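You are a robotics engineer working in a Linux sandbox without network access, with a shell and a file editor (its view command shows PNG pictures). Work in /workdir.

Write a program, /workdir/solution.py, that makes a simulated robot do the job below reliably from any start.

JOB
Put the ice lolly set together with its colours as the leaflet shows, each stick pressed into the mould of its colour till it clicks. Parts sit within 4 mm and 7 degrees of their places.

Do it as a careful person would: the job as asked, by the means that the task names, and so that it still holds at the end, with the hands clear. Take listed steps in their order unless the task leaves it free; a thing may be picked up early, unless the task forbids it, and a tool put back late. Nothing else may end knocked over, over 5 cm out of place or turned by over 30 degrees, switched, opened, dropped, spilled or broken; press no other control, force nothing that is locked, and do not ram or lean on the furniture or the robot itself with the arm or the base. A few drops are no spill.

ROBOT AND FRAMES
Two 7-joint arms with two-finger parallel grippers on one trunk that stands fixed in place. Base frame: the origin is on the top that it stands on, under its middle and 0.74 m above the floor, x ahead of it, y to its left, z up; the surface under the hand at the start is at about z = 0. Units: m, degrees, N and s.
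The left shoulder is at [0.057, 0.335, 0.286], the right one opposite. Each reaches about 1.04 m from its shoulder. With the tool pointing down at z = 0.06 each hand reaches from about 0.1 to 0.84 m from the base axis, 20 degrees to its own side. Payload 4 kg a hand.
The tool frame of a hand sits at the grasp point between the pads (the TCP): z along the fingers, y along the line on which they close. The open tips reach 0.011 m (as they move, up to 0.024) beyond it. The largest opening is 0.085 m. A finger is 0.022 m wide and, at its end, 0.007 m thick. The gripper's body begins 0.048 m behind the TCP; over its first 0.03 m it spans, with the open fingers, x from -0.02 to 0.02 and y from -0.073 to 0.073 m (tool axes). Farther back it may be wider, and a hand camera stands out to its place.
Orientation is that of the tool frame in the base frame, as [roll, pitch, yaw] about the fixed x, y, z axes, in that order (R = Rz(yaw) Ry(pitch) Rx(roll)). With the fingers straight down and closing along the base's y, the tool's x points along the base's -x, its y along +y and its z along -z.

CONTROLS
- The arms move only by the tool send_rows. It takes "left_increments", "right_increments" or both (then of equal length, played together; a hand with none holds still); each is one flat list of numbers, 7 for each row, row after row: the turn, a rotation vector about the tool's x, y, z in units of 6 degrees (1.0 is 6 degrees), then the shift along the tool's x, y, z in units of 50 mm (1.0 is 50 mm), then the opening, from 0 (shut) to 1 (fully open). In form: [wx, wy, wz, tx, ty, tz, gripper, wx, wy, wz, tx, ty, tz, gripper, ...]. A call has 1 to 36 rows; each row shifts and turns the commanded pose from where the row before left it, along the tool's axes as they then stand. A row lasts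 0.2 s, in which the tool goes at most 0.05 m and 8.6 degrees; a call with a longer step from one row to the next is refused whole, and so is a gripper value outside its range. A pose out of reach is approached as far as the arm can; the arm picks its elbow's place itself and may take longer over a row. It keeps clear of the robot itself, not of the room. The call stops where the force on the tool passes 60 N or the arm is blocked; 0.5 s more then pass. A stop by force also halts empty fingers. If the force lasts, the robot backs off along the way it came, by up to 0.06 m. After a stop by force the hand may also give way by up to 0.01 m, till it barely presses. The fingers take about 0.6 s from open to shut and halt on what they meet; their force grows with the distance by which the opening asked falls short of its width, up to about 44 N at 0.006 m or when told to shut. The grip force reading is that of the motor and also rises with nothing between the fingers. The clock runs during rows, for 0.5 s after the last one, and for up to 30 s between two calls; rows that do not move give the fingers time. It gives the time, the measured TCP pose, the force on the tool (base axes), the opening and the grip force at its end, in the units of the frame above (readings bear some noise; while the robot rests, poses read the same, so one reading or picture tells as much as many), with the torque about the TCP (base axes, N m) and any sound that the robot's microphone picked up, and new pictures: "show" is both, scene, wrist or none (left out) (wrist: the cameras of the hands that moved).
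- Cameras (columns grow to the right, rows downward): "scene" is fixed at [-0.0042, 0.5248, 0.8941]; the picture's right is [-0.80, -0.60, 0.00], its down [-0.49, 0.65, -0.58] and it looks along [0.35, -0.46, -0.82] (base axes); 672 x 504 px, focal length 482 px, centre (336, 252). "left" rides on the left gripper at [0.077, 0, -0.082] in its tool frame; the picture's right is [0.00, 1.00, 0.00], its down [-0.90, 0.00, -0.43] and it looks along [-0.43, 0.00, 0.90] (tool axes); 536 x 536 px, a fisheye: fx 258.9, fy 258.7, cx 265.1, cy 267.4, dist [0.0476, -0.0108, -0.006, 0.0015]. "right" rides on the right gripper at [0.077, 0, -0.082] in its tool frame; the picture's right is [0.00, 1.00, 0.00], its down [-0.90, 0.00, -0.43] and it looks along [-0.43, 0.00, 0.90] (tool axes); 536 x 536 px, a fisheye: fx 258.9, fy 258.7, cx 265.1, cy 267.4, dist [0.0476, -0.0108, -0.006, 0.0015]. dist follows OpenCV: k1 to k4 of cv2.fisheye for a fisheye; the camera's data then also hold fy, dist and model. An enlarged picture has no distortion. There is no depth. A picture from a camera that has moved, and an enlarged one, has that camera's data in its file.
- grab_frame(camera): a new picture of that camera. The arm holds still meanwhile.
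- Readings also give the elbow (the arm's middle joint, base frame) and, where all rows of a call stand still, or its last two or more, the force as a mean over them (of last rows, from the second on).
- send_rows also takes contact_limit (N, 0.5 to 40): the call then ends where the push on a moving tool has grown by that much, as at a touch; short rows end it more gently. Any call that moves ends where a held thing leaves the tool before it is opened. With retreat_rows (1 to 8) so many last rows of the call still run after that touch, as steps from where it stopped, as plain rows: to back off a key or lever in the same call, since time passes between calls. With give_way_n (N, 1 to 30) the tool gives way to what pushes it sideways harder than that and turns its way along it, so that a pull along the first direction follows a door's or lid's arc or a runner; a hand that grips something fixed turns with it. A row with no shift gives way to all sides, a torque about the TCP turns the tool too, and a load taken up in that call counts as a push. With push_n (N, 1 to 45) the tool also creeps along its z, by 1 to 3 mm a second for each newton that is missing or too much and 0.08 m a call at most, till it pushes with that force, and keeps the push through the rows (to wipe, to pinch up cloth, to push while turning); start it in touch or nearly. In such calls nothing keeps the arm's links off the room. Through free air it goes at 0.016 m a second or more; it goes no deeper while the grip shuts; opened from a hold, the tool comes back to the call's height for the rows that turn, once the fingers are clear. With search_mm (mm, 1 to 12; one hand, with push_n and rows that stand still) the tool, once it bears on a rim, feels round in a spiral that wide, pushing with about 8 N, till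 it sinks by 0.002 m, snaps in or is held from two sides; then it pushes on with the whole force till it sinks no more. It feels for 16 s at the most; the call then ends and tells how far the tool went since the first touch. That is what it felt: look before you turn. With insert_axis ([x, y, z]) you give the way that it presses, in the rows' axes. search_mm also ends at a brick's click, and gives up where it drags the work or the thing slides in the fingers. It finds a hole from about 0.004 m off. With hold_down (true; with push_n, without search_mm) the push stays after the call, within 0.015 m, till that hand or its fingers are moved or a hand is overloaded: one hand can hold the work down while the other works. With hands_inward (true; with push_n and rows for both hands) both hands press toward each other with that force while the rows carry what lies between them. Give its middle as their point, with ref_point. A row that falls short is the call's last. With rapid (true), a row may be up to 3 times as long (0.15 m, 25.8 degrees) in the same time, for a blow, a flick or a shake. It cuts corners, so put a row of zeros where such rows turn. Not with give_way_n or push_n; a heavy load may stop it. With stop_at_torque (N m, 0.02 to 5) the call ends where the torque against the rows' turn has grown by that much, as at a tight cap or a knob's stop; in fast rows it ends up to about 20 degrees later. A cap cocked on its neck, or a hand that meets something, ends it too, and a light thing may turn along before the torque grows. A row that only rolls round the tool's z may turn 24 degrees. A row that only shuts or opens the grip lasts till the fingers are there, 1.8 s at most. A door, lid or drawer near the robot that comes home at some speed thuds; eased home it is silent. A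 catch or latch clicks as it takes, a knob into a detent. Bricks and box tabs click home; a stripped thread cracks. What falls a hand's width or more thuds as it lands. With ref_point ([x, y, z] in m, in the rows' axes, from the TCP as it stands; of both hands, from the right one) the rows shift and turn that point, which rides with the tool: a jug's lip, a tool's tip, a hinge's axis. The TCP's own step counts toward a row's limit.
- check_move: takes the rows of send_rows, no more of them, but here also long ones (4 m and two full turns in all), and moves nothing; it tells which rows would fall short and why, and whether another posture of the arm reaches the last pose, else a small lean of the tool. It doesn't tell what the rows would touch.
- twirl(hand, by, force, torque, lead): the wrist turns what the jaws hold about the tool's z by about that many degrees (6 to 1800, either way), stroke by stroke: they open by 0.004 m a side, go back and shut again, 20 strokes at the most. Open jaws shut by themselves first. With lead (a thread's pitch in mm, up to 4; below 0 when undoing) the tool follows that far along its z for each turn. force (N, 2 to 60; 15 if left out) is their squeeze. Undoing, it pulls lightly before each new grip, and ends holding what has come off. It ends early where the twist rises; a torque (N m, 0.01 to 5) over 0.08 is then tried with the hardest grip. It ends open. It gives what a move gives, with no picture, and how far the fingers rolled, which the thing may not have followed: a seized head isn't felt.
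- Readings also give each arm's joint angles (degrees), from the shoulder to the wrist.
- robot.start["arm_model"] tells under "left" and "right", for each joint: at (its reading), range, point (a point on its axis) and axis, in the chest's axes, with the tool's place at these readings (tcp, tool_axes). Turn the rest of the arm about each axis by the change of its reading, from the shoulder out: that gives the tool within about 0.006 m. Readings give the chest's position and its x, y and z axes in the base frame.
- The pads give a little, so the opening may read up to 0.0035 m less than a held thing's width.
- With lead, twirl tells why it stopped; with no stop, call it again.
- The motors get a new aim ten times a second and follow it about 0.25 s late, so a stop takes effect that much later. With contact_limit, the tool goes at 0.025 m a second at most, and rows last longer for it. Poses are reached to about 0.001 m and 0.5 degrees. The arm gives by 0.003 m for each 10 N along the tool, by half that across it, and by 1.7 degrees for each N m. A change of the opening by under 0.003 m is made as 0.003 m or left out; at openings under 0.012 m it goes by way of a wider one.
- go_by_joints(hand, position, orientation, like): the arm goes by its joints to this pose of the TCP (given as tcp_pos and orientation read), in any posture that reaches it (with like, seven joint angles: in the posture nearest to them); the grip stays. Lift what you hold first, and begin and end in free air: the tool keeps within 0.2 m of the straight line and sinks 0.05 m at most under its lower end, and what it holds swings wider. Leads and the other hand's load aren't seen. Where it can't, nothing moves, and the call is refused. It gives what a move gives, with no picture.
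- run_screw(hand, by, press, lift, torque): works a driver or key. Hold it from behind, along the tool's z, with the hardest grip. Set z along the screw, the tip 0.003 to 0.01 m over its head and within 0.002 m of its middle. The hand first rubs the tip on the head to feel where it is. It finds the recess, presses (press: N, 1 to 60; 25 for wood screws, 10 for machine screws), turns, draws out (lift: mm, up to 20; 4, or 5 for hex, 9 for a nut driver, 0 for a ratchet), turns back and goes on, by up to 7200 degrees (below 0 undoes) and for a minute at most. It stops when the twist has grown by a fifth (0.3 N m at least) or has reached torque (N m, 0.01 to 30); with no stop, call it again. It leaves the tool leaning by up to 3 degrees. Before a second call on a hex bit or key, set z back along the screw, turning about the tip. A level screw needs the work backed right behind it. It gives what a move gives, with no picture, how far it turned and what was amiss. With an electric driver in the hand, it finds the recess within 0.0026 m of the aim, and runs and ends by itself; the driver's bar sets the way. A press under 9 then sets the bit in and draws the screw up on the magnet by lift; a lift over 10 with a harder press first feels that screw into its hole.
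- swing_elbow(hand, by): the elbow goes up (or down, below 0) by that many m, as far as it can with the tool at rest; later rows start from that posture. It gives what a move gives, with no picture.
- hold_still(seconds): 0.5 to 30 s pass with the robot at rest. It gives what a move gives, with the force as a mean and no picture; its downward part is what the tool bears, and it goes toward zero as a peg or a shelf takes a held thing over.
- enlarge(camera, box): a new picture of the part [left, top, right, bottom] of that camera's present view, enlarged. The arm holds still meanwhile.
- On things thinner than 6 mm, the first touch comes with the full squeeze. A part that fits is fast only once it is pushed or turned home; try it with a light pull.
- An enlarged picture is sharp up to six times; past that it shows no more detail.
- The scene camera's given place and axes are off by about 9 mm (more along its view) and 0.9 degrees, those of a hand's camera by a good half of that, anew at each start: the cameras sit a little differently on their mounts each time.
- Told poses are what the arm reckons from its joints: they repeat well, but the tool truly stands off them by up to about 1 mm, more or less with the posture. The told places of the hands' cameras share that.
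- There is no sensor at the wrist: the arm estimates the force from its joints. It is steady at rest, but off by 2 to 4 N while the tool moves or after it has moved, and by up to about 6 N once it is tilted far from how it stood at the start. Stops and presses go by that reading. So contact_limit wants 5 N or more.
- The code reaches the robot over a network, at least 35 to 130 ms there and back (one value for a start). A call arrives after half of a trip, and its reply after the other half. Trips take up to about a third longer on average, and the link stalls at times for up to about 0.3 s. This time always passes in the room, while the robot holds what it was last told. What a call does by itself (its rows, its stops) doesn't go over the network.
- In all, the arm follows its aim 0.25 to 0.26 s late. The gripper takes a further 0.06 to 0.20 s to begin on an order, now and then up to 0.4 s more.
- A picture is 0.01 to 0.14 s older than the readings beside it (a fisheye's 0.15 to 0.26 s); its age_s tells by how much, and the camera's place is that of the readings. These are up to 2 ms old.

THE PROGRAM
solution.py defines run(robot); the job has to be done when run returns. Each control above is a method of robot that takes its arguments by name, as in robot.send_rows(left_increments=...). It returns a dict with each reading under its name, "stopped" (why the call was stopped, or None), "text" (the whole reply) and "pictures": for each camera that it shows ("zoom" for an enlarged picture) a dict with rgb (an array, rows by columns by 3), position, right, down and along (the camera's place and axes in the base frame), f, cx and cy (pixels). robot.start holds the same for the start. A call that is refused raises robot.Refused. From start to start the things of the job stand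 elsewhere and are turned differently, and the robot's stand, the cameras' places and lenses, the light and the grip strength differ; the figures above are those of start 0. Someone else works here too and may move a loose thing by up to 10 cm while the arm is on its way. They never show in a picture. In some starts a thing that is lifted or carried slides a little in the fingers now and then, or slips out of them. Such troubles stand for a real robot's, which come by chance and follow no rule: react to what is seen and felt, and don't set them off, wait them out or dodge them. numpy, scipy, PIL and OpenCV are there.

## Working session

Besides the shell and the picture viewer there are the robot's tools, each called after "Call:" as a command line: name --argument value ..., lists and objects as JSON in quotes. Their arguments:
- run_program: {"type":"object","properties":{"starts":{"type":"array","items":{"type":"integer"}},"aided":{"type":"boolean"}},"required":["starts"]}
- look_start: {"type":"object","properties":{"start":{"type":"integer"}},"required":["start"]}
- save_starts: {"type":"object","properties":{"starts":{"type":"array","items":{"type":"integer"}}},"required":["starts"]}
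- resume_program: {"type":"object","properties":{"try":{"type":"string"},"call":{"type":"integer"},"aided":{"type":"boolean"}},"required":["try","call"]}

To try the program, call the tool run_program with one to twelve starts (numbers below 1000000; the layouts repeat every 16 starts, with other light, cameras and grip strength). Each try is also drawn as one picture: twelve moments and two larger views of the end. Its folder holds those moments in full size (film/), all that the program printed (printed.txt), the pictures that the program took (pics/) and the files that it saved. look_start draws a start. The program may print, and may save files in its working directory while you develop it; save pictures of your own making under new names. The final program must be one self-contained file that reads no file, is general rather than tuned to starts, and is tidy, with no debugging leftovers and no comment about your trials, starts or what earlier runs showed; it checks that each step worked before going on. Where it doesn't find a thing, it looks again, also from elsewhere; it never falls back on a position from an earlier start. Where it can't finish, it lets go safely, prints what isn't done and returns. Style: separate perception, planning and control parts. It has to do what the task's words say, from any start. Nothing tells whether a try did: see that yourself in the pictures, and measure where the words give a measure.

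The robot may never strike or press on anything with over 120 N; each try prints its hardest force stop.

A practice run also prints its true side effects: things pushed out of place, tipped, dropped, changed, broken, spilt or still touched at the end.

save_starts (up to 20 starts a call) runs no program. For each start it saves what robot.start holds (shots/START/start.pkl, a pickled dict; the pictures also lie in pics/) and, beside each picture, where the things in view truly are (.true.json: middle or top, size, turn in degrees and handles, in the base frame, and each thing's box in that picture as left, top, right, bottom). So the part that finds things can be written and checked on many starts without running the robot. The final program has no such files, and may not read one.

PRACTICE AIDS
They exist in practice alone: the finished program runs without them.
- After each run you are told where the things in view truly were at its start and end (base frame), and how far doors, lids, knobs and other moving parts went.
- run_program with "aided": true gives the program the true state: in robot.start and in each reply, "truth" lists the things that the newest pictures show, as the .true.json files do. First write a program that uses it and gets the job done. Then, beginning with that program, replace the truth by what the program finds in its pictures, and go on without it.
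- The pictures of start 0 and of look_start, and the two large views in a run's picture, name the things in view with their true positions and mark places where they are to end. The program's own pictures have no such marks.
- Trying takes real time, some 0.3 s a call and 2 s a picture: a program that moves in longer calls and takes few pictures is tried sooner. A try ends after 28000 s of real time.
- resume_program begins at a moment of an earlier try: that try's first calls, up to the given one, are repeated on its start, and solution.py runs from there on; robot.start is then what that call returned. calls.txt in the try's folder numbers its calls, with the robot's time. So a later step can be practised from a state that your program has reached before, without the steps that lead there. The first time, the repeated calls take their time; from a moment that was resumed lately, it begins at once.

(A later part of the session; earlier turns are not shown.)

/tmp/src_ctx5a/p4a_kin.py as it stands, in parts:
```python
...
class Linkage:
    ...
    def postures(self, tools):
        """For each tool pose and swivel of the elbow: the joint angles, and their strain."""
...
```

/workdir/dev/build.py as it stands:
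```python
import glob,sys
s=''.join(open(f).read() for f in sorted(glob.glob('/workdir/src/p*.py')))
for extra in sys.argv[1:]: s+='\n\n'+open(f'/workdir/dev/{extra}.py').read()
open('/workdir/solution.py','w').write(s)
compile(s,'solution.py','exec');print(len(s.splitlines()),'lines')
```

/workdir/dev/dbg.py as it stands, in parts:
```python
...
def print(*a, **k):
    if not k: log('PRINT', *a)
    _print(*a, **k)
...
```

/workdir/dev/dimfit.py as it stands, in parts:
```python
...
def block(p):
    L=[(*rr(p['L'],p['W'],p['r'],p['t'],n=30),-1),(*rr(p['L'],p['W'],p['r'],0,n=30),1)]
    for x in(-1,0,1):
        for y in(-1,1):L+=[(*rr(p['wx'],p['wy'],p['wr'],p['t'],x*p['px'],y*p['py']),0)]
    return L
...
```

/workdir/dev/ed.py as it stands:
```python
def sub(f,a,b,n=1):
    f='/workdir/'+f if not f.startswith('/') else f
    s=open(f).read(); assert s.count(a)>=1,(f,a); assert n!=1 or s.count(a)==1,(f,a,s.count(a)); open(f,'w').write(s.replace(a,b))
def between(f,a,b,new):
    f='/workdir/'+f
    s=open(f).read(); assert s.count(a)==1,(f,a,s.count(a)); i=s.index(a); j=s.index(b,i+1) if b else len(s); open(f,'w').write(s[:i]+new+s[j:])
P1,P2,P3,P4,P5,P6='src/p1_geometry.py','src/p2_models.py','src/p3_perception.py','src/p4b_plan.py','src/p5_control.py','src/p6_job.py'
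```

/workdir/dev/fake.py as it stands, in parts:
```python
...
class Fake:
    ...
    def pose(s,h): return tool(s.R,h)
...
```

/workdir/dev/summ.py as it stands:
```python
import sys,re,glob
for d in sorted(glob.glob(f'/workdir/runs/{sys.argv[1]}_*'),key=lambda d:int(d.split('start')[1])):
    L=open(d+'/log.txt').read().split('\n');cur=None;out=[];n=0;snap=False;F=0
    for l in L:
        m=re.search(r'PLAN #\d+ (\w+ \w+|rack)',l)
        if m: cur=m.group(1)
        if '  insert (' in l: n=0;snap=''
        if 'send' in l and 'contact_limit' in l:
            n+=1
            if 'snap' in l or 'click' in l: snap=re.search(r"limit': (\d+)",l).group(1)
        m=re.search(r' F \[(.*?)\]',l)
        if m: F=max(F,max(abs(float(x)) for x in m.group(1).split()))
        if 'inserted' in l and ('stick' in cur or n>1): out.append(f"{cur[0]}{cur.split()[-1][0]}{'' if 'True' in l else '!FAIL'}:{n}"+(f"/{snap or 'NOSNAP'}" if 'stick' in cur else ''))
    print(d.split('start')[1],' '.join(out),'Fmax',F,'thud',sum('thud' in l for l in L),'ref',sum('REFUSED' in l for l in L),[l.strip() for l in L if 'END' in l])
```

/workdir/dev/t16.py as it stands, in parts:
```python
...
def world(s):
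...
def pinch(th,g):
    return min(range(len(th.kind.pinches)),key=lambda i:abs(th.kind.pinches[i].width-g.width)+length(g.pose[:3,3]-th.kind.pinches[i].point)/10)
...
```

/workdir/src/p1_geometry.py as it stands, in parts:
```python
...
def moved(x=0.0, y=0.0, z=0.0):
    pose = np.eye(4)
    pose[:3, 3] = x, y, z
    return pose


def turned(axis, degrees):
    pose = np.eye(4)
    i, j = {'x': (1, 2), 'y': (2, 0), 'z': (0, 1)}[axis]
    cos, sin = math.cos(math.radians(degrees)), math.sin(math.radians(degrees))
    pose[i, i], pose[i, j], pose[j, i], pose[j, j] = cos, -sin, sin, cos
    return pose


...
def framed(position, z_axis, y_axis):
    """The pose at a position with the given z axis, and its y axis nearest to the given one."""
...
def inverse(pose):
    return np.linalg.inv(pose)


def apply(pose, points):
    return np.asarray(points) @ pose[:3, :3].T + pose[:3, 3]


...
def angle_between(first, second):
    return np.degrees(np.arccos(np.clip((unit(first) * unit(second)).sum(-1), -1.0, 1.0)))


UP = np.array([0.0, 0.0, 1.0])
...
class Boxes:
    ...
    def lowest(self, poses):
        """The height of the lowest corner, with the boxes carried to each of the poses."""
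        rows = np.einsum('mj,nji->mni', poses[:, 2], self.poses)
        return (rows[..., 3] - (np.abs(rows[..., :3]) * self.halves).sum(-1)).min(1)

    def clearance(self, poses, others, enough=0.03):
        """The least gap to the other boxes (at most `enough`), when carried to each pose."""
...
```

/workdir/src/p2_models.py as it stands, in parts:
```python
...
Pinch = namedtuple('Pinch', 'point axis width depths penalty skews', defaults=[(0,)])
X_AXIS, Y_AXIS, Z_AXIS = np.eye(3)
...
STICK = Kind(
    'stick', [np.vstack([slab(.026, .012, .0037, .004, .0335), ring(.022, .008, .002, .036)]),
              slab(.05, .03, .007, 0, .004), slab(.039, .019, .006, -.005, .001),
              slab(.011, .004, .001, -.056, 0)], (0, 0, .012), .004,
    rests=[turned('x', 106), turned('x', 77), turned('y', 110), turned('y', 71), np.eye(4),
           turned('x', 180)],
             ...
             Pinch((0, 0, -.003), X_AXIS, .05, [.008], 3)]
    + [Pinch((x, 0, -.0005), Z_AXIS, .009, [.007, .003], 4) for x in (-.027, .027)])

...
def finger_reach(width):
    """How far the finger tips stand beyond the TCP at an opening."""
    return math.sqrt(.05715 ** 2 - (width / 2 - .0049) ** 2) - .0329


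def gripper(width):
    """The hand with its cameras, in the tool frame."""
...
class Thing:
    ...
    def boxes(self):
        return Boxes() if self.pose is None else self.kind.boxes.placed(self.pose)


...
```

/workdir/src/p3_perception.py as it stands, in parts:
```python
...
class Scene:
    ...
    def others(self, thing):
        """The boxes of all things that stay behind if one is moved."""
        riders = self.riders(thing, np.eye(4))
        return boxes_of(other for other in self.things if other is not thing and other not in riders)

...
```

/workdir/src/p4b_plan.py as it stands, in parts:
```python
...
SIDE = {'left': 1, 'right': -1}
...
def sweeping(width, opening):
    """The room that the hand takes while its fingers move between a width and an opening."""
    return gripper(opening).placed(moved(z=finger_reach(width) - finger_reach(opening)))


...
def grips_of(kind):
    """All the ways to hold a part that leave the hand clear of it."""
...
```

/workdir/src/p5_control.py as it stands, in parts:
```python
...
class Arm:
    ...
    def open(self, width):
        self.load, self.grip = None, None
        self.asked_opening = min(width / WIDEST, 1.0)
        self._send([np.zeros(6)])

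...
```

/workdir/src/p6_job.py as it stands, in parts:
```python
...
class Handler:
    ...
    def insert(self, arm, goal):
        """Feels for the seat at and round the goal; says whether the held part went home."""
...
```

View /workdir/shots/12/pics/000_scene.png

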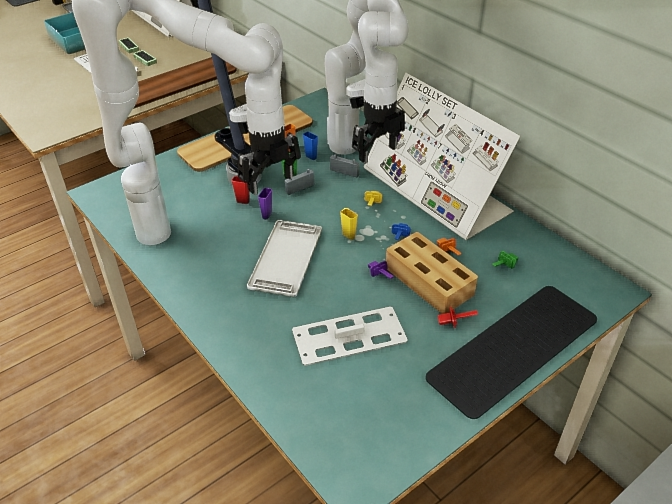

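```bash
cd /workdir && cat > /tmp/t41.py <<'E'
import sys;sys.path.insert(0,'/workdir/dev')
from t16 import *
S,P=world(12);th=S.sticks['red'];print(ps(th.pose),ps(S.block.pose), 'gap',th.boxes().clearance(np.eye(4)[None],S.block.boxes()))
print([apply(inverse(S.block.pose),apply(th.pose,p))*1e3 for p in ((0,0,.036),(0,0,0),(0,0,-.056))])
G=grips_of(STICK);T=th.pose@np.array([g.pose for g in G]);ln=angle_between(T[:,:3,2],-UP)
ob=S.others(th)
rows=[]
for g,t,l in zip(G,T,ln):
    if l>80: continue
    b=sweeping(g.width,g.opening);st=np.array([t@moved(z=-k) for k in (0,.014,.035,.07)])
    c=b.clearance(st,ob).min();low=b.lowest(st).min()
    if c>-.003 and low>0:
        r={h:np.isfinite(P.linkages[h].postures(np.array([*st,moved(z=.08)@t]))[1]).any(1).astype(int) for h in SIDE}
        rows.append((pinch(th,g),round(l),round(g.penalty,1),round(c*1e3,1),round(low*1e3,1),np.round(t[:3,2],2).tolist(),''.join(map(str,r['left'])),''.join(map(str,r['right']))))
print(len(rows))
for r in sorted(rows,key=lambda r:(-(r[6]+r[7]).count('1'),-r[3]))[:25]: print(r)
E
OMP_NUM_THREADS=1 python /tmp/t41.py; cat src/p4a_kin.py
```

```text
(787.2 68.3 15.2|106.0 -0.0 -37.0) (654.9 121.6 0.4|0.0 0.1 -180.0) gap [0.002]
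[array([-111.435,   80.98 ,    4.743]), array([-132.278,   53.35 ,   14.651]), array([-164.7  ,   10.37 ,   30.063])]
321
(3, 14, 6.5, np.float64(-0.6), np.float64(19.1), [0.2, -0.13, -0.97], '11110', '00000')
(3, 14, 6.5, np.float64(-0.6), np.float64(19.1), [0.2, -0.13, -0.97], '11110', '00000')
(3, 62, 7.0, np.float64(30.0), np.float64(9.9), [-0.8, -0.38, -0.47], '00000', '00000')
(3, 60, 5.5, np.float64(30.0), np.float64(12.3), [-0.69, -0.52, -0.5], '00000', '00000')
(3, 46, 5.5, np.float64(30.0), np.float64(11.4), [-0.6, -0.39, -0.7], '00000', '00000')
(3, 46, 5.5, np.float64(30.0), np.float64(11.4), [-0.6, -0.39, -0.7], '00000', '00000')
(3, 62, 8.0, np.float64(30.0), np.float64(11.0), [-0.8, -0.38, -0.47], '00000', '00000')
(3, 49, 8.0, np.float64(30.0), np.float64(9.7), [-0.71, -0.26, -0.66], '00000', '00000')
(3, 37, 8.0, np.float64(30.0), np.float64(9.5), [-0.59, -0.11, -0.8], '00000', '00000')
(3, 49, 8.0, np.float64(30.0), np.float64(9.7), [-0.71, -0.26, -0.66], '00000', '00000')
(3, 37, 8.0, np.float64(30.0), np.float64(9.5), [-0.59, -0.11, -0.8], '00000', '00000')
(3, 74, 5.5, np.float64(30.0), np.float64(0.3), [-0.75, -0.6, -0.27], '00000', '00000')
(3, 60, 5.5, np.float64(30.0), np.float64(13.6), [-0.69, -0.52, -0.5], '00000', '00000')
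(3, 46, 5.5, np.float64(30.0), np.float64(13.3), [-0.6, -0.39, -0.7], '00000', '00000')
(3, 46, 5.5, np.float64(30.0), np.float64(13.3), [-0.6, -0.39, -0.7], '00000', '00000')
(3, 62, 8.0, np.float64(30.0), np.float64(11.8), [-0.8, -0.38, -0.47], '00000', '00000')
(3, 49, 8.0, np.float64(30.0), np.float64(10.7), [-0.71, -0.26, -0.66], '00000', '00000')
(3, 37, 8.0, np.float64(30.0), np.float64(10.8), [-0.59, -0.11, -0.8], '00000', '00000')
(3, 49, 8.0, np.float64(30.0), np.float64(10.7), [-0.71, -0.26, -0.66], '00000', '00000')
(3, 37, 8.0, np.float64(30.0), np.float64(10.8), [-0.59, -0.11, -0.8], '00000', '00000')
(3, 74, 6.5, np.float64(30.0), np.float64(0.6), [-0.75, -0.6, -0.27], '00000', '00000')
(3, 60, 6.5, np.float64(30.0), np.float64(14.3), [-0.69, -0.52, -0.5], '00000', '00000')
(3, 46, 6.5, np.float64(30.0), np.float64(14.2), [-0.6, -0.39, -0.7], '00000', '00000')
(3, 32, 6.5, np.float64(30.0), np.float64(15.1), [-0.48, -0.23, -0.85], '00000', '00000')
(3, 46, 6.5, np.float64(30.0), np.float64(14.2), [-0.6, -0.39, -0.7], '00000', '00000')


# ======================================================================================
# Planning
# ======================================================================================


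def spins(axis, radians):
    """Rotation matrices about one axis, for an array of angles."""
    i, j = {'y': (2, 0), 'z': (0, 1)}[axis]
    result = np.zeros(np.shape(radians) + (3, 3)) + np.eye(3)
    result[..., i, i] = result[..., j, j] = np.cos(radians)
    result[..., j, i] = np.sin(radians)
    result[..., i, j] = -np.sin(radians)
    return result


def ball_angles(rot, kept_small):
    """The z-y-z angles of rotations; of the two answers, that with one outer angle under 90."""
    angles = np.degrees(np.stack([np.arctan2(rot[..., 1, 2], rot[..., 0, 2]),
                                  np.arccos(np.clip(rot[..., 2, 2], -1, 1)),
                                  np.arctan2(rot[..., 2, 1], -rot[..., 2, 0])], axis=-1))
    other = wrapped(angles * [1, -1, 1] + [180, 0, 180])
    return np.where(np.abs(angles[..., kept_small, None]) > 90, other, angles)


class Linkage:
    """An arm as a ball shoulder, a hinged elbow and a ball wrist."""

    UPPER_ARM, FOREARM, HAND = 0.4208, 0.3143, 0.3095
    SENSES = {'left': (-1, 1, 1, 1, 1, 1, 1), 'right': (1, 1, -1, 1, -1, 1, -1)}
    SWIVELS = np.array([0.0, -20, 20, -40, 40, -60, 60])

    def __init__(self, start, hand):
        model = start['arm_model'][hand]
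        self.shoulder = np.add(start['chest position'], model['point'][0][:2] + model['point'][1][2:])
        self.limits = np.array(model['range'])
        self.senses = np.array(self.SENSES[hand])

    def forward(self, joints):
        """The elbows, wrists and tool poses of postures."""
        frames, rot = [], np.eye(3)
        for axis, angle in zip('zyzyzyz', np.radians(joints * self.senses).T):
            rot = rot @ spins(axis, angle)
            frames.append(rot)
        elbows = self.shoulder + self.UPPER_ARM * frames[2][..., 2]
        wrists = elbows + self.FOREARM * frames[4][..., 2]
        tools = np.tile(np.eye(4), (len(joints), 1, 1))
        tools[:, :3, :3] = rot @ HALF_TURN[:3, :3]
        tools[:, :3, 3] = wrists + self.HAND * rot[..., 2]
        return elbows, wrists, tools

    def postures(self, tools):
        """For each tool pose and swivel of the elbow: the joint angles, and their strain."""
        way = (tools[:, :3, 3] - self.HAND * tools[:, :3, 2] - self.shoulder)[:, None]
        span, along = length(way), unit(way)
        cos = (self.UPPER_ARM ** 2 + span ** 2 - self.FOREARM ** 2) / (2 * self.UPPER_ARM * span)
        lift = np.arccos(np.clip(cos, -1, 0.9999))[..., None]
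        side = unit(np.cross(UP, along))
        swivel = np.radians(self.SWIVELS)[:, None]
        outward = np.cross(along, side) * np.cos(swivel) + side * np.sin(swivel)
        upper = along * np.cos(lift) + outward * np.sin(lift)
        fore = unit(way - self.UPPER_ARM * upper)
        hinge = unit(np.cross(outward, along))
        at_shoulder = np.stack([np.cross(hinge, upper), hinge, upper], axis=-1)
        from_forearm = np.stack([np.cross(hinge, fore), hinge, fore], axis=-2)
        at_wrist = from_forearm @ (tools[:, None] @ HALF_TURN)[..., :3, :3]
        joints = self.senses * np.concatenate(
            [ball_angles(at_shoulder, 2), angle_between(upper, fore)[..., None],
             ball_angles(at_wrist, 0)], axis=-1)
        room = np.minimum(joints - self.limits[:, 0], self.limits[:, 1] - joints)
        room -= [10, 5, 10, 0, 10, 3, 10]
        room[..., 3] = np.minimum(room[..., 3], joints[..., 3] - 20)
        strain = (self.SWIVELS / 50) ** 2 + np.exp(-np.maximum(room, 0) / 10).sum(-1) * 2
        return joints, np.where(room.min(-1) > 2, strain, np.inf)
```

```bash
cd /workdir && cat > /tmp/t42.py <<'E'
import sys;sys.path.insert(0,'/workdir/dev')
from t16 import *
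S,P=world(12);th=S.sticks['red'];ob=S.others(th)
rows=[]
for name,pts,axis,width,depths,skews in (('blade',[(0,0,z) for z in (-.036,-.048,-.052)],X_AXIS,.011,(.005,),range(-36,37,4)),('cap',[(x,0,-.0005) for x in (-.027,.027)],Z_AXIS,.009,(.003,),range(-20,21,4)),('capx',[(0,0,-.003)],X_AXIS,.05,(.003,.008),range(-24,25,8))):
  for pt in pts:
    across = Z_AXIS if axis[2] == 0 else X_AXIS
    for depth in depths:
      for skew in skews:
        G=np.array([framed(pt,across,axis)@turned('y',a)@turned('z',f)@turned('x',skew)@moved(z=depth-finger_reach(width)) for a in range(0,360,5) for f in (0,180)])
        G=G[gripper(width+.005+abs(skew)*.0004).clearance(G,STICK.solid)>.001]
        T=th.pose@G;T=T[angle_between(T[:,:3,2],-UP)<65]
        b=sweeping(width,width+.011)
        for t in T:
            st=np.array([t@moved(z=-k) for k in (0,.014,.035,.07)])
            for h in SIDE:
                if np.isfinite(P.linkages[h].postures(st)[1]).any(1).all() and b.lowest(st).min()>.001:
                    rows.append((round(b.clearance(st,ob).min()*1e3,1),name,pt,depth,skew,h,round(angle_between(t[:3,2],-UP)),np.round(t[:3,2],2).tolist(),np.isfinite(P.linkages[h].postures((moved(z=.08)@t)[None])[1]).any()))
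for r in sorted(rows,key=lambda r:-r[0])[:14]: print(*r)
for r in sorted((r for r in rows if r[1]!='blade'),key=lambda r:-r[0])[:4]: print(*r)
E
OMP_NUM_THREADS=1 python /tmp/t42.py
```

```text
30.0 cap (0.027, 0, -0.0005) 0.003 -20 right 37 [0.22, 0.56, -0.8] True
30.0 cap (0.027, 0, -0.0005) 0.003 -20 right 36 [0.29, 0.52, -0.81] True
30.0 cap (0.027, 0, -0.0005) 0.003 -16 right 33 [0.18, 0.52, -0.83] False
30.0 cap (0.027, 0, -0.0005) 0.003 -16 right 32 [0.25, 0.47, -0.84] True
30.0 cap (0.027, 0, -0.0005) 0.003 -12 right 28 [0.21, 0.43, -0.88] False
30.0 cap (0.027, 0, -0.0005) 0.003 12 right 28 [0.21, 0.43, -0.88] False
30.0 cap (0.027, 0, -0.0005) 0.003 16 right 33 [0.18, 0.52, -0.83] False
30.0 cap (0.027, 0, -0.0005) 0.003 16 right 32 [0.25, 0.47, -0.84] True
30.0 cap (0.027, 0, -0.0005) 0.003 20 right 37 [0.22, 0.56, -0.8] True
30.0 cap (0.027, 0, -0.0005) 0.003 20 right 36 [0.29, 0.52, -0.81] True
28.7 cap (0.027, 0, -0.0005) 0.003 -16 right 32 [0.32, 0.42, -0.85] True
28.7 cap (0.027, 0, -0.0005) 0.003 16 right 32 [0.32, 0.42, -0.85] True
28.7 cap (0.027, 0, -0.0005) 0.003 20 right 36 [0.35, 0.47, -0.81] True
27.7 cap (0.027, 0, -0.0005) 0.003 -12 right 28 [0.28, 0.37, -0.88] True
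30.0 cap (0.027, 0, -0.0005) 0.003 -20 right 37 [0.22, 0.56, -0.8] True
30.0 cap (0.027, 0, -0.0005) 0.003 -20 right 36 [0.29, 0.52, -0.81] True
30.0 cap (0.027, 0, -0.0005) 0.003 -16 right 33 [0.18, 0.52, -0.83] False
30.0 cap (0.027, 0, -0.0005) 0.003 -16 right 32 [0.25, 0.47, -0.84] True
```

```bash
cd /workdir && python - <<'E'
exec(open('/workdir/dev/ed.py').read())
sub(P2,"Pinch((x, 0, -.0005), Z_AXIS, .009, [.007, .003], 4)","Pinch((x, 0, -.0005), Z_AXIS, .009, [.007, .003], 4, (0, -14, 14))")
E
export OMP_NUM_THREADS=1; (timeout 550 python dev/t16.py 12 4 5 6 0 1 2 3 > /tmp/a.txt 2>&1 & timeout 550 python dev/t16.py 13 15 8 7 9 10 11 14 > /tmp/b.txt 2>&1; wait); cat /tmp/a.txt /tmp/b.txt | cut -c1-220
```

```text
12 7 se 6 l2/15>2/15 | rs NONE [(np.float64(7.0), 'right', 7, 30), (np.float64(7.2), 'right', 7, 30)] | bs 6 l2/16H>0/0 | ps 8 r3/14SH>0/0
4 5 os 9 r3/32SH>0/0 | ys 7 l3/31H>0/0
5 6 rs 8 r7/15SH>0/0
6 6 ps 7 l3/20SH>0/0
0 6 gs 8 l2/21SH>0/0
1 6 ys 9 l7/15SH>0/0 | ps 6 l2/1H>0/0
2 4 rs 7 r5/16SH>0/0
3 4 os 6 l5/16SH>0/0 | ys 8 r2/24SH>0/0 | bs 6 r5/16SH>0/0
13 7 ys 7 r2/21SH>0/0
15 6 rs 6 l2/1H>0/0 | bs 6 r3/1H>0/0
8 5 ps 7 r2/14SH>0/0
7 6 rr NONE [(np.float64(0.5), 'left', 0, 0), (np.float64(0.8), 'left', 0, 0)] | ys 9 l6/15SH>0/0
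9 6 os 6 r2/1H>0/0 | ps 7 r2/1H>0/0
10 5 rr NONE [(np.float64(0.5), 'left', 0, 0), (np.float64(1.0), 'left', 0, 0)] | os 9 r3/20SH>0/0 | rs 10 r6/15SH>0/0 | ys 6 r3/14H>0/0
11 4 rs 7 r2/1H>0/0
14 5 os 8 l3/29H>0/0 | rs 8 r2/21SH>0/0 | bs 9 r2/14SH>0/0 | gs 6 r2/1H>0/0
```

```bash
cd /workdir && python dev/build.py dbg && mkdir -p bak/ctx7_run019 && cp src/*.py bak/ctx7_run019/
```

```text
2104 lines
```

Call:
run_program --starts '[4,5,6,12,13,15,24]'

```text
start 4: the program ran to its end; ended at 988 s after 665 calls; force stops 0; side effects: none; picture: runs/019_start4/film.png
truly, at the start (base frame, m): lolly stand base middle [0.303, -0.083, 0.008], turned 177.0 degrees; stand end middle [0.494, 0.221, 0.028], turned -85.0 degrees; stand end middle [0.35, 0.191, 0.028], turned -37.0 degrees; mould rack middle [0.674, -0.126, 0.014], turned -115.0 degrees; red lolly mould middle [0.11, 0.056, 0.04], turned 169.0 degrees; orange lolly mould middle [0.086, 0.141, 0.04], turned 128.0 degrees; yellow lolly mould middle [0.235, 0.224, 0.04], turned 151.0 degrees; green lolly mould middle [0.193, 0.045, 0.04], turned -37.0 degrees; blue lolly mould middle [0.295, 0.106, 0.04], turned -175.0 degrees; purple lolly mould middle [0.047, 0.223, 0.04], turned -164.0 degrees; red lolly stick middle [0.664, 0.259, 0.018], turned 63.0 degrees; orange lolly stick middle [0.803, 0.083, 0.018], turned 170.0 degrees; yellow lolly stick middle [0.817, 0.146, 0.018], turned -135.0 degrees; green lolly stick middle [0.583, 0.149, 0.052], turned 0.0 degrees; blue lolly stick middle [0.431, 0.113, 0.018], turned -176.0 degrees; purple lolly stick middle [0.772, 0.244, 0.018], turned -49.0 degrees
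truly, at the end (base frame, m): lolly stand base middle [0.304, -0.083, 0.008], turned 178.0 degrees; stand end middle [0.416, -0.087, 0.033], turned 178.0 degrees; stand end middle [0.192, -0.078, 0.033], turned 178.0 degrees; mould rack middle [0.305, -0.083, 0.065], turned 178.0 degrees; red lolly mould middle [0.241, -0.048, 0.045], turned 177.0 degrees; orange lolly mould middle [0.307, -0.049, 0.045], turned 178.0 degrees; yellow lolly mould middle [0.373, -0.054, 0.045], turned 178.0 degrees; green lolly mould middle [0.238, -0.114, 0.045], turned -3.0 degrees; blue lolly mould middle [0.304, -0.116, 0.045], turned 177.0 degrees; purple lolly mould middle [0.37, -0.119, 0.045], turned -2.0 degrees; red lolly stick middle [0.241, -0.048, 0.075], turned 178.0 degrees; orange lolly stick middle [0.307, -0.049, 0.075], turned -1.0 degrees; yellow lolly stick middle [0.373, -0.054, 0.075], turned -3.0 degrees; green lolly stick middle [0.238, -0.114, 0.075], turned -2.0 degrees; blue lolly stick middle [0.304, -0.116, 0.075], turned 178.0 degrees; purple lolly stick middle [0.37, -0.119, 0.075], turned 179.0 degrees
The set is put together.

start 5: the program ran to its end; ended at 1365 s after 827 calls; force stops 0; side effects: none; picture: runs/019_start5/film.png
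truly, at the start (base frame, m): lolly stand base middle [0.299, 0.196, 0.008], turned 6.0 degrees; stand end middle [0.49, 0.185, 0.028], turned 166.0 degrees; stand end middle [0.551, 0.32, 0.028], turned 55.0 degrees; mould rack middle [0.18, -0.106, 0.014], turned 121.0 degrees; red lolly mould middle [0.44, 0.472, 0.04], turned -164.0 degrees; orange lolly mould middle [0.277, 0.357, 0.04], turned 80.0 degrees; yellow lolly mould middle [0.383, 0.313, 0.04], turned 14.0 degrees; green lolly mould middle [0.465, 0.588, 0.04], turned -5.0 degrees; blue lolly mould middle [0.376, 0.406, 0.04], turned -26.0 degrees; purple lolly mould middle [0.563, 0.201, 0.04], turned -142.0 degrees; red lolly stick middle [0.519, -0.233, 0.018], turned -33.0 degrees; orange lolly stick middle [0.533, 0.064, 0.018], turned -74.0 degrees; yellow lolly stick middle [0.401, 0.061, 0.018], turned -147.0 degrees; green lolly stick middle [0.405, -0.043, 0.05], turned -91.0 degrees; blue lolly stick middle [0.615, -0.06, 0.018], turned 106.0 degrees; purple lolly stick middle [0.441, -0.105, 0.052], turned -90.0 degrees
truly, at the end (base frame, m): lolly stand base middle [0.299, 0.196, 0.008], turned 6.0 degrees; stand end middle [0.411, 0.209, 0.033], turned 6.0 degrees; mould rack middle [0.3, 0.198, 0.065], turned -174.0 degrees; red lolly mould middle [0.37, 0.171, 0.045], turned -174.0 degrees; orange lolly mould middle [0.302, 0.165, 0.045], turned 6.0 degrees; green lolly mould middle [0.363, 0.237, 0.045], turned -174.0 degrees; blue lolly mould middle [0.296, 0.231, 0.045], turned 6.0 degrees; purple lolly mould middle [0.23, 0.223, 0.045], turned 6.0 degrees; red lolly stick middle [0.37, 0.171, 0.075], turned -174.0 degrees; orange lolly stick middle [0.303, 0.165, 0.075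], turned -174.0 degrees; green lolly stick middle [0.363, 0.237, 0.075], turned 6.0 degrees; blue lolly stick middle [0.296, 0.231, 0.075], turned -174.0 degrees; purple lolly stick middle [0.23, 0.223, 0.075], turned 7.0 degrees
Trying again: the yellow mould cannot go in as it is held.
Trying again: the red stick has shifted in the right hand.
Looking everything over: the red stick slipped out of the left hand.
Looking everything over: the red stick slipped out of the right hand.
The set is put together.

start 6: the program ran to its end; ended at 1163 s after 737 calls; force stops 0; side effects: none; picture: runs/019_start6/film.png
truly, at the start (base frame, m): lolly stand base middle [0.399, -0.055, 0.008], turned 91.0 degrees; stand end middle [0.142, -0.027, 0.028], turned 33.0 degrees; stand end middle [0.231, -0.112, 0.028], turned -144.0 degrees; mould rack middle [0.569, -0.156, 0.014], turned -74.0 degrees; red lolly mould middle [0.184, 0.167, 0.04], turned 135.0 degrees; orange lolly mould middle [0.244, 0.039, 0.04], turned 95.0 degrees; yellow lolly mould middle [0.366, 0.188, 0.04], turned -128.0 degrees; green lolly mould middle [0.048, 0.15, 0.04], turned -166.0 degrees; blue lolly mould middle [0.186, 0.066, 0.04], turned 0.0 degrees; purple lolly mould middle [0.015, 0.206, 0.04], turned 166.0 degrees; red lolly stick middle [0.624, 0.228, 0.018], turned 84.0 degrees; orange lolly stick middle [0.691, 0.339, 0.018], turned -159.0 degrees; yellow lolly stick middle [0.34, 0.009, 0.023], turned 101.0 degrees; green lolly stick middle [0.468, 0.148, 0.018], turned -63.0 degrees; blue lolly stick middle [0.787, -0.146, 0.018], turned 115.0 degrees; purple lolly stick middle [0.799, 0.161, 0.018], turned -8.0 degrees
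truly, at the end (base frame, m): lolly stand base middle [0.399, -0.055, 0.008], turned 91.0 degrees; stand end middle [0.397, 0.058, 0.033], turned 91.0 degrees; stand end middle [0.401, -0.167, 0.033], turned -89.0 degrees; mould rack middle [0.399, -0.054, 0.065], turned -89.0 degrees; red lolly mould middle [0.43, 0.014, 0.045], turned 91.0 degrees; orange lolly mould middle [0.432, -0.052, 0.045], turned 91.0 degrees; yellow lolly mould middle [0.433, -0.118, 0.045], turned 91.0 degrees; green lolly mould middle [0.365, 0.01, 0.045], turned -89.0 degrees; blue lolly mould middle [0.367, -0.055, 0.045], turned -89.0 degrees; purple lolly mould middle [0.366, -0.12, 0.045], turned -89.0 degrees; red lolly stick middle [0.43, 0.014, 0.075], turned 92.0 degrees; orange lolly stick middle [0.432, -0.052, 0.075], turned 91.0 degrees; yellow lolly stick middle [0.433, -0.118, 0.075], turned 92.0 degrees; green lolly stick middle [0.365, 0.01, 0.075], turned 91.0 degrees; blue lolly stick middle [0.367, -0.055, 0.075], turned 91.0 degrees; purple lolly stick middle [0.366, -0.12, 0.075], turned 92.0 degrees
Trying again: the purple mould needs another grip.
Trying again: the yellow stick does not sit in its place.
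The set is put together.

start 12: the program ran to its end; ended at 1331 s after 853 calls; force stops 0; side effects: none; picture: runs/019_start12/film.png
truly, at the start (base frame, m): lolly stand base middle [0.364, -0.109, 0.008], turned 128.0 degrees; stand end middle [0.169, 0.244, 0.028], turned -65.0 degrees; stand end middle [0.149, 0.094, 0.028], turned 175.0 degrees; mould rack middle [0.668, -0.148, 0.014], turned -113.0 degrees; red lolly mould middle [0.096, -0.068, 0.04], turned -143.0 degrees; orange lolly mould middle [-0.034, 0.187, 0.04], turned 96.0 degrees; yellow lolly mould middle [0.4, 0.071, 0.04], turned -174.0 degrees; green lolly mould middle [0.088, 0.104, 0.04], turned -138.0 degrees; blue lolly mould middle [0.044, 0.214, 0.04], turned -170.0 degrees; purple lolly mould middle [0.19, -0.05, 0.04], turned 121.0 degrees; red lolly stick middle [0.793, 0.076, 0.018], turned -37.0 degrees; orange lolly stick middle [0.613, 0.234, 0.018], turned -104.0 degrees; yellow lolly stick middle [0.334, 0.211, 0.018], turned -142.0 degrees; green lolly stick middle [0.736, 0.304, 0.018], turned -178.0 degrees; blue lolly stick middle [0.487, 0.174, 0.018], turned -146.0 degrees; purple lolly stick middle [0.567, 0.039, 0.018], turned -96.0 degrees
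truly, at the end (base frame, m): lolly stand base middle [0.364, -0.109, 0.008], turned 128.0 degrees; stand end middle [0.295, -0.021, 0.033], turned -52.0 degrees; stand end middle [0.433, -0.197, 0.033], turned -52.0 degrees; mould rack middle [0.364, -0.109, 0.065], turned -52.0 degrees; red lolly mould middle [0.349, -0.037, 0.045], turned -51.0 degrees; orange lolly mould middle [0.389, -0.088, 0.045], turned 128.0 degrees; yellow lolly mould middle [0.43, -0.14, 0.045], turned 128.0 degrees; green lolly mould middle [0.296, -0.078, 0.045], turned 128.0 degrees; blue lolly mould middle [0.339, -0.129, 0.045], turned -52.0 degrees; purple lolly mould middle [0.38, -0.183, 0.045], turned 128.0 degrees; red lolly stick middle [0.349, -0.037, 0.075], turned 128.0 degrees; orange lolly stick middle [0.389, -0.088, 0.075], turned 129.0 degrees; yellow lolly stick middle [0.43, -0.14, 0.075], turned 129.0 degrees; green lolly stick middle [0.296, -0.078, 0.075], turned 128.0 degrees; blue lolly stick middle [0.339, -0.129, 0.075], turned 129.0 degrees; purple lolly stick middle [0.379, -0.182, 0.076], turned 129.0 degrees
Trying again: the second end cannot go in as it is held.
Trying again: it is unclear how the second end sits in the right hand.
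Looking everything over: the rack slipped out of the right hand.
Looking everything over: the yellow stick slipped out of the left hand.
The set is put together.

start 13: the program ran to its end; ended at 1030 s after 688 calls; force stops 0; side effects: none; picture: runs/019_start13/film.png
truly, at the start (base frame, m): lolly stand base middle [0.283, 0.059, 0.008], turned -87.0 degrees; stand end middle [0.629, 0.378, 0.028], turned -177.0 degrees; stand end middle [0.532, -0.023, 0.028], turned -177.0 degrees; mould rack middle [0.209, -0.259, 0.014], turned -89.0 degrees; red lolly mould middle [0.454, 0.328, 0.04], turned -23.0 degrees; orange lolly mould middle [0.42, 0.427, 0.04], turned -52.0 degrees; yellow lolly mould middle [0.343, 0.267, 0.04], turned -97.0 degrees; green lolly mould middle [0.581, 0.499, 0.04], turned 18.0 degrees; blue lolly mould middle [0.412, 0.506, 0.04], turned 31.0 degrees; purple lolly mould middle [0.54, 0.283, 0.04], turned -89.0 degrees; red lolly stick middle [0.499, -0.277, 0.052], turned -90.0 degrees; orange lolly stick middle [0.584, -0.32, 0.018], turned 44.0 degrees; yellow lolly stick middle [0.573, -0.205, 0.018], turned 12.0 degrees; green lolly stick middle [0.435, 0.208, 0.018], turned 64.0 degrees; blue lolly stick middle [0.421, -0.01, 0.018], turned -104.0 degrees; purple lolly stick middle [0.336, -0.269, 0.018], turned -42.0 degrees
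truly, at the end (base frame, m): lolly stand base middle [0.283, 0.059, 0.008], turned -87.0 degrees; stand end middle [0.277, 0.171, 0.033], turned -87.0 degrees; stand end middle [0.287, -0.053, 0.033], turned 93.0 degrees; mould rack middle [0.281, 0.059, 0.065], turned -87.0 degrees; red lolly mould middle [0.311, 0.127, 0.045], turned -87.0 degrees; orange lolly mould middle [0.315, 0.059, 0.045], turned -87.0 degrees; yellow lolly mould middle [0.317, -0.007, 0.046], turned -87.0 degrees; green lolly mould middle [0.245, 0.124, 0.045], turned -86.0 degrees; blue lolly mould middle [0.248, 0.058, 0.045], turned -87.0 degrees; purple lolly mould middle [0.251, -0.008, 0.045], turned -87.0 degrees; red lolly stick middle [0.311, 0.127, 0.075], turned -88.0 degrees; orange lolly stick middle [0.315, 0.059, 0.075], turned 92.0 degrees; yellow lolly stick middle [0.317, -0.006, 0.076], turned 93.0 degrees; green lolly stick middle [0.245, 0.124, 0.075], turned -87.0 degrees; blue lolly stick middle [0.248, 0.058, 0.075], turned 93.0 degrees; purple lolly stick middle [0.251, -0.008, 0.075], turned -87.0 degrees
Looking everything over: the rack slipped out of the left hand.
The set is put together.

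start 15: the program ran to its end; ended at 1700 s after 1086 calls; force stops 0; side effects: none; picture: runs/019_start15/film.png
truly, at the start (base frame, m): lolly stand base middle [0.181, 0.131, 0.008], turned -75.0 degrees; stand end middle [0.494, -0.042, 0.028], turned -105.0 degrees; stand end middle [0.419, 0.205, 0.028], turned 14.0 degrees; mould rack middle [0.15, -0.13, 0.014], turned -4.0 degrees; red lolly mould middle [0.429, 0.441, 0.04], turned 117.0 degrees; orange lolly mould middle [0.241, 0.335, 0.04], turned -4.0 degrees; yellow lolly mould middle [0.473, 0.081, 0.04], turned 108.0 degrees; green lolly mould middle [0.543, 0.368, 0.04], turned 173.0 degrees; blue lolly mould middle [0.568, 0.072, 0.04], turned -128.0 degrees; purple lolly mould middle [0.515, 0.235, 0.04], turned 8.0 degrees; red lolly stick middle [0.349, -0.31, 0.018], turned -37.0 degrees; orange lolly stick middle [0.265, -0.293, 0.018], turned 2.0 degrees; yellow lolly stick middle [0.331, -0.007, 0.018], turned -17.0 degrees; green lolly stick middle [0.499, -0.133, 0.052], turned -90.0 degrees; blue lolly stick middle [0.624, -0.303, 0.018], turned -106.0 degrees; purple lolly stick middle [0.627, -0.243, 0.018], turned 30.0 degrees
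truly, at the end (base frame, m): lolly stand base middle [0.181, 0.131, 0.008], turned -75.0 degrees; stand end middle [0.211, 0.024, 0.033], turned -75.0 degrees; stand end middle [0.152, 0.24, 0.033], turned 105.0 degrees; mould rack middle [0.181, 0.131, 0.065], turned 106.0 degrees; red lolly mould middle [0.196, 0.205, 0.045], turned 106.0 degrees; orange lolly mould middle [0.214, 0.142, 0.045], turned -74.0 degrees; yellow lolly mould middle [0.231, 0.078, 0.045], turned 106.0 degrees; green lolly mould middle [0.132, 0.185, 0.045], turned -74.0 degrees; blue lolly mould middle [0.149, 0.122, 0.045], turned -75.0 degrees; purple lolly mould middle [0.167, 0.058, 0.045], turned -74.0 degrees; red lolly stick middle [0.196, 0.205, 0.075], turned -74.0 degrees; orange lolly stick middle [0.214, 0.141, 0.075], turned 105.0 degrees; yellow lolly stick middle [0.231, 0.078, 0.075], turned 106.0 degrees; green lolly stick middle [0.132, 0.185, 0.075], turned 106.0 degrees; blue lolly stick middle [0.149, 0.122, 0.075], turned 105.0 degrees; purple lolly stick middle [0.167, 0.058, 0.075], turned -74.0 degrees
Trying again: the rack cannot go in as it is held.
Looking everything over: the green mould slipped out of the left hand.
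Trying again: the green mould is not where it was.
Trying again: the green mould needs another grip.
Trying again: the green mould needs another grip.
Trying again: the green mould needs another grip.
Trying again: the green mould needs another grip.
Looking everything over: there is no way to bring the green mould to its place.
Trying again: the green mould needs another grip.
Trying again: the green mould needs another grip.
Trying again: the green mould needs another grip.
Trying again: the green mould needs another grip.
Looking everything over: there is no way to bring the green mould to its place.
Trying again: the green mould needs another grip.
Trying again: the green mould needs another grip.
Trying again: the green mould needs another grip.
Trying again: the green mould needs another grip.
Looking everything over: there is no way to bring the green mould to its place.
Trying again: the green mould needs another grip.
Trying again: the green mould needs another grip.
Trying again: it is unclear how the green mould sits in the left hand.
Trying again: it is unclear how the green mould sits in the left hand.
Trying again: it is unclear how the green mould sits in the left hand.
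The set is put together.

start 24: the program ran to its end; ended at 1110 s after 730 calls; force stops 0; side effects: none; picture: runs/019_start24/film.png
truly, at the start (base frame, m): lolly stand base middle [0.278, -0.23, 0.008], turned -176.0 degrees; stand end middle [0.345, -0.058, 0.028], turned 4.0 degrees; stand end middle [0.336, -0.366, 0.028], turned 154.0 degrees; mould rack middle [0.238, -0.574, 0.014], turned -8.0 degrees; red lolly mould middle [0.521, -0.025, 0.04], turned -167.0 degrees; orange lolly mould middle [0.265, -0.062, 0.04], turned -149.0 degrees; yellow lolly mould middle [0.58, 0.118, 0.04], turned 61.0 degrees; green lolly mould middle [0.455, 0.137, 0.04], turned -25.0 degrees; blue lolly mould middle [0.497, -0.097, 0.04], turned 106.0 degrees; purple lolly mould middle [0.334, 0.081, 0.04], turned -6.0 degrees; red lolly stick middle [0.551, -0.673, 0.016], turned 48.0 degrees; orange lolly stick middle [0.651, -0.578, 0.018], turned -168.0 degrees; yellow lolly stick middle [0.587, -0.319, 0.018], turned -41.0 degrees; green lolly stick middle [0.491, -0.231, 0.018], turned 18.0 degrees; blue lolly stick middle [0.578, -0.456, 0.018], turned -103.0 degrees; purple lolly stick middle [0.472, -0.356, 0.018], turned -92.0 degrees
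truly, at the end (base frame, m): lolly stand base middle [0.278, -0.231, 0.008], turned -177.0 degrees; stand end middle [0.39, -0.225, 0.033], turned -177.0 degrees; stand end middle [0.167, -0.239, 0.033], turned -177.0 degrees; mould rack middle [0.278, -0.233, 0.065], turned 3.0 degrees; red lolly mould middle [0.345, -0.262, 0.045], turned -177.0 degrees; orange lolly mould middle [0.28, -0.266, 0.045], turned -177.0 degrees; yellow lolly mould middle [0.215, -0.269, 0.045], turned 3.0 degrees; green lolly mould middle [0.343, -0.195, 0.045], turned 4.0 degrees; blue lolly mould middle [0.277, -0.201, 0.045], turned 3.0 degrees; purple lolly mould middle [0.211, -0.203, 0.045], turned 4.0 degrees; red lolly stick middle [0.345, -0.262, 0.075], turned 4.0 degrees; orange lolly stick middle [0.28, -0.266, 0.075], turned 4.0 degrees; yellow lolly stick middle [0.215, -0.269, 0.075], turned 4.0 degrees; green lolly stick middle [0.343, -0.195, 0.075], turned 4.0 degrees; blue lolly stick middle [0.277, -0.201, 0.075], turned 4.0 degrees; purple lolly stick middle [0.211, -0.203, 0.075], turned -175.0 degrees
Trying again: the purple stick needs another grip.
Trying again: the rack is not where it was.
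The set is put together.
```

```bash
cd /workdir && python dev/summ.py 019; ls runs/019_start5/film | head -20; awk '/green mould slipped/{p=1} /PLAN.*purple mould/{p=0} p' runs/019_start15/log.txt | cut -c1-165 | grep -v "seated\|look_at" | head -48
```

```text
4 os:2/25 rs:1/6 ys:2/25 bs:2/25 gs:2/25 ps:2/25 Fmax 5.9 thud 0 ref 1 ['988 END real 930 cpu 149']
5 os:2/25 rs:2/25 ys:2/25 bs:2/25 gs:1/6 ps:2/25 Fmax 3.7 thud 1 ref 1 ['1365 END real 1228 cpu 240']
6 os:2/25 rs:2/25 ys:2/25 bs:1/6 gs:1/6 ps:1/6 Fmax 8.6 thud 0 ref 1 ['1163 END real 1100 cpu 244']
12 os:2/25 rs:2/25 ys:2/25 bs:2/25 gs:2/25 ps:1/6 Fmax 6.3 thud 0 ref 1 ['1331 END real 1195 cpu 240']
13 os:2/25 rs:2/25 ys:2/25 bs:1/6 gs:1/6 ps:2/25 Fmax 5.7 thud 0 ref 1 ['1030 END real 995 cpu 184']
15 fe:6 os:2/25 rs:2/25 ys:2/25 bs:2/25 gs:2/25 ps:2/25 Fmax 5.6 thud 0 ref 0 ['1700 END real 1391 cpu 291']
24 fe:3 os:2/25 rs:2/25 ys:2/25 bs:2/25 gs:2/25 ps:2/25 Fmax 4.8 thud 0 ref 0 ['1110 END real 1039 cpu 184']
00_0s.png
01_42s.png
02_109s.png
03_160s.png
04_228s.png
05_313s.png
06_437s.png
07_599s.png
08_859s.png
09_1011s.png
10_1181s.png
11_1365s.png
  478 PRINT Looking everything over: the green mould slipped out of the left hand.
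  505    refit rack v89 q0.90 f0.93 n1009 (179.3 132.4 50.6|-0.0 0.1 -74.5) shift [-1.1 -0.2 -0.1  0.1  0.1 -0.2 -0.1] 
  505 LOCATE green mould
  515    best green mould v91 q0.61 f0.81 n169 (518.8 362.0 8.8|87.0 0.0 -11.7) shift [ 5.5 -0.9 -0.2  0.  -0.  16.6 -0.1] 1.4s
  522    best green mould v93 q0.48 f0.53 n351 (518.9 361.7 8.7|87.0 0.0 -12.3) shift [ 1.  -1.1 -0.3  0.  -0.   2.9 -0.2] 2.4s
  531    best green mould v95 q0.44 f0.46 n533 (518.6 362.0 8.6|87.0 -0.0 -12.0) shift [-10.9  -0.8  -0.4   0.   -0.  -16.4  -0.2] 3.2s
  544    best green mould v97 q0.46 f0.54 n635 (519.0 361.8 8.1|87.0 0.0 -13.2) shift [-3.8 -0.9 -0.9  0.  -0.  -2.4 -0.4] 4.0s
  562    best green mould v99 q0.47 f0.57 n697 (519.0 361.8 8.1|87.0 0.0 -13.2) shift [ 0.2 -0.8 -0.9  0.  -0.   2.  -0.5] 4.9s
  577    best green mould v101 q0.47 f0.57 n697 (519.0 361.8 8.1|87.0 0.0 -13.2) shift [ 0.2 -0.8 -0.9  0.  -0.   2.  -0.5] 5.9s
  577 PLAN #360 green mould ('5.3', 'left p1 lean3 pen0', 'right p0 lean45 pen0', 'right p0 lean0 pen0') 0.2s
  589    DOUBT green mould v102 q0.00 f0.01 n105 (530.1 362.2 8.1|87.0 0.0 -17.9) shift [ 6.3  1.7  0.   0.  -0.  -4.8  0. ] 
  589 PRINT Trying again: the green mould is not where it was.
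  589 LOCATE green mould
  602    best green mould v105 q0.75 f0.81 n170 (582.3 368.8 5.2|82.5 -2.2 -10.9) shift [-0.   0.6  0.7 -4.8 -1.4 -1.  -0.3] 0.9s
  602 PLAN #373 green mould ('5.3', 'left p1 lean8 pen0', 'right p0 lean30 pen0', 'right p0 lean0 pen0') 0.2s
  611    refit green mould v107 q0.80 f0.77 n221 (581.5 367.4 7.6|88.9 -0.6 -10.2) shift [ 0.1 -2.1 -4.3  6.6  0.4  0.8  0.4] 
  611 PRINT Trying again: the green mould needs another grip.
  611 PLAN #378 green mould None 0.1s
  611 PLAN #378 green mould None 0.9s
  611 LOCATE green mould
  624    best green mould v109 q0.49 f0.53 n182 (581.8 368.4 8.6|87.0 -0.0 -10.4) shift [-8.   1.1 -0.4 -0.  -0.  -8.4 -0.2] 1.2s
  631    best green mould v111 q0.61 f0.68 n364 (581.8 368.3 8.1|87.0 -0.0 -10.6) shift [-4.1  1.  -0.9 -0.  -0.  -4.1 -0.2] 2.2s
  631 PLAN #392 green mould ('5.1', 'left p1 lean3 pen0', 'right p0 lean30 pen0', 'right p0 lean0 pen0') 0.2s
  638    refit green mould v113 q0.80 f0.77 n225 (581.4 367.7 7.1|88.0 -0.2 -10.4) shift [-0.1 -0.6 -2.1  1.  -0.4  0.2  0.3] 
  638 PRINT Trying again: the green mould needs another grip.
  638 PLAN #397 green mould None 0.1s
  638 PLAN #397 green mould None 0.7s
  638 LOCATE green mould
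  651    best green mould v115 q0.56 f0.68 n182 (581.8 368.5 8.5|87.0 -0.0 -10.7) shift [-11.9   0.9  -0.4  -0.   -0.  -15.   -0.2] 1.4s
  651 PLAN #405 green mould ('5.0', 'left p1 lean3 pen0', 'right p0 lean30 pen0', 'right p0 lean0 pen0') 0.1s
  657    refit green mould v117 q0.85 f0.91 n223 (581.0 367.8 6.5|88.3 -0.2 -10.4) shift [-0.5 -0.8 -3.4  1.2 -0.5  0.3  0.5] 
  657 PRINT Trying again: the green mould needs another grip.
  657 PLAN #410 green mould None 0.1s
  657 PLAN #410 green mould None 0.7s
  657 LOCATE green mould
  670    best green mould v119 q0.49 f0.43 n182 (581.6 368.6 8.8|87.0 0.0 -10.6) shift [-11.6   0.8  -0.1  -0.    0.  -15.   -0.2] 1.4s
  677    best green mould v121 q0.63 f0.67 n365 (581.6 368.9 8.5|87.0 -0.0 -10.5) shift [-3.6  1.1 -0.5 -0.  -0.  -4.1 -0.2] 2.2s
  677 PLAN #424 green mould ('5.0', 'left p1 lean3 pen0', 'right p0 lean30 pen0', 'right p0 lean0 pen0') 0.2s
  684    refit green mould v123 q0.86 f0.93 n222 (581.7 367.1 6.9|88.5 -0.3 -10.3) shift [ 0.3 -1.9 -3.2  1.4 -0.6  0.2  0.5] 
  684 PRINT Trying again: the green mould needs another grip.
  684 PLAN #429 green mould None 0.1s
  684 PLAN #429 green mould None 0.7s
  684 PRINT Looking everything over: there is no way to bring the green mould to its place.
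  713    refit rack v126 q0.90 f0.92 n1013 (179.0 132.4 50.8|-0.1 -0.0 -74.5) shift [-0.3  0.1  0.1 -0.   0.1  0.1 -0.2] 
  713 LOCATE green mould
  724    best green mould v128 q0.66 f0.63 n175 (582.5 368.4 8.8|87.0 -0.0 -10.3) shift [-3.1  1.3 -0.2 -0.   0.   0.5 -0.1] 1.1s
  724 PLAN #447 green mould ('5.1', 'left p1 lean3 pen0', 'right p0 lean45 pen0', 'right p0 lean0 pen0') 0.2s
  732    refit green mould v130 q0.79 f0.82 n251 (581.9 369.6 4.9|86.5 0.6 -10.1) shift [-0.3  1.2 -3.4 -0.3  0.7  0.2  0.2] 
```

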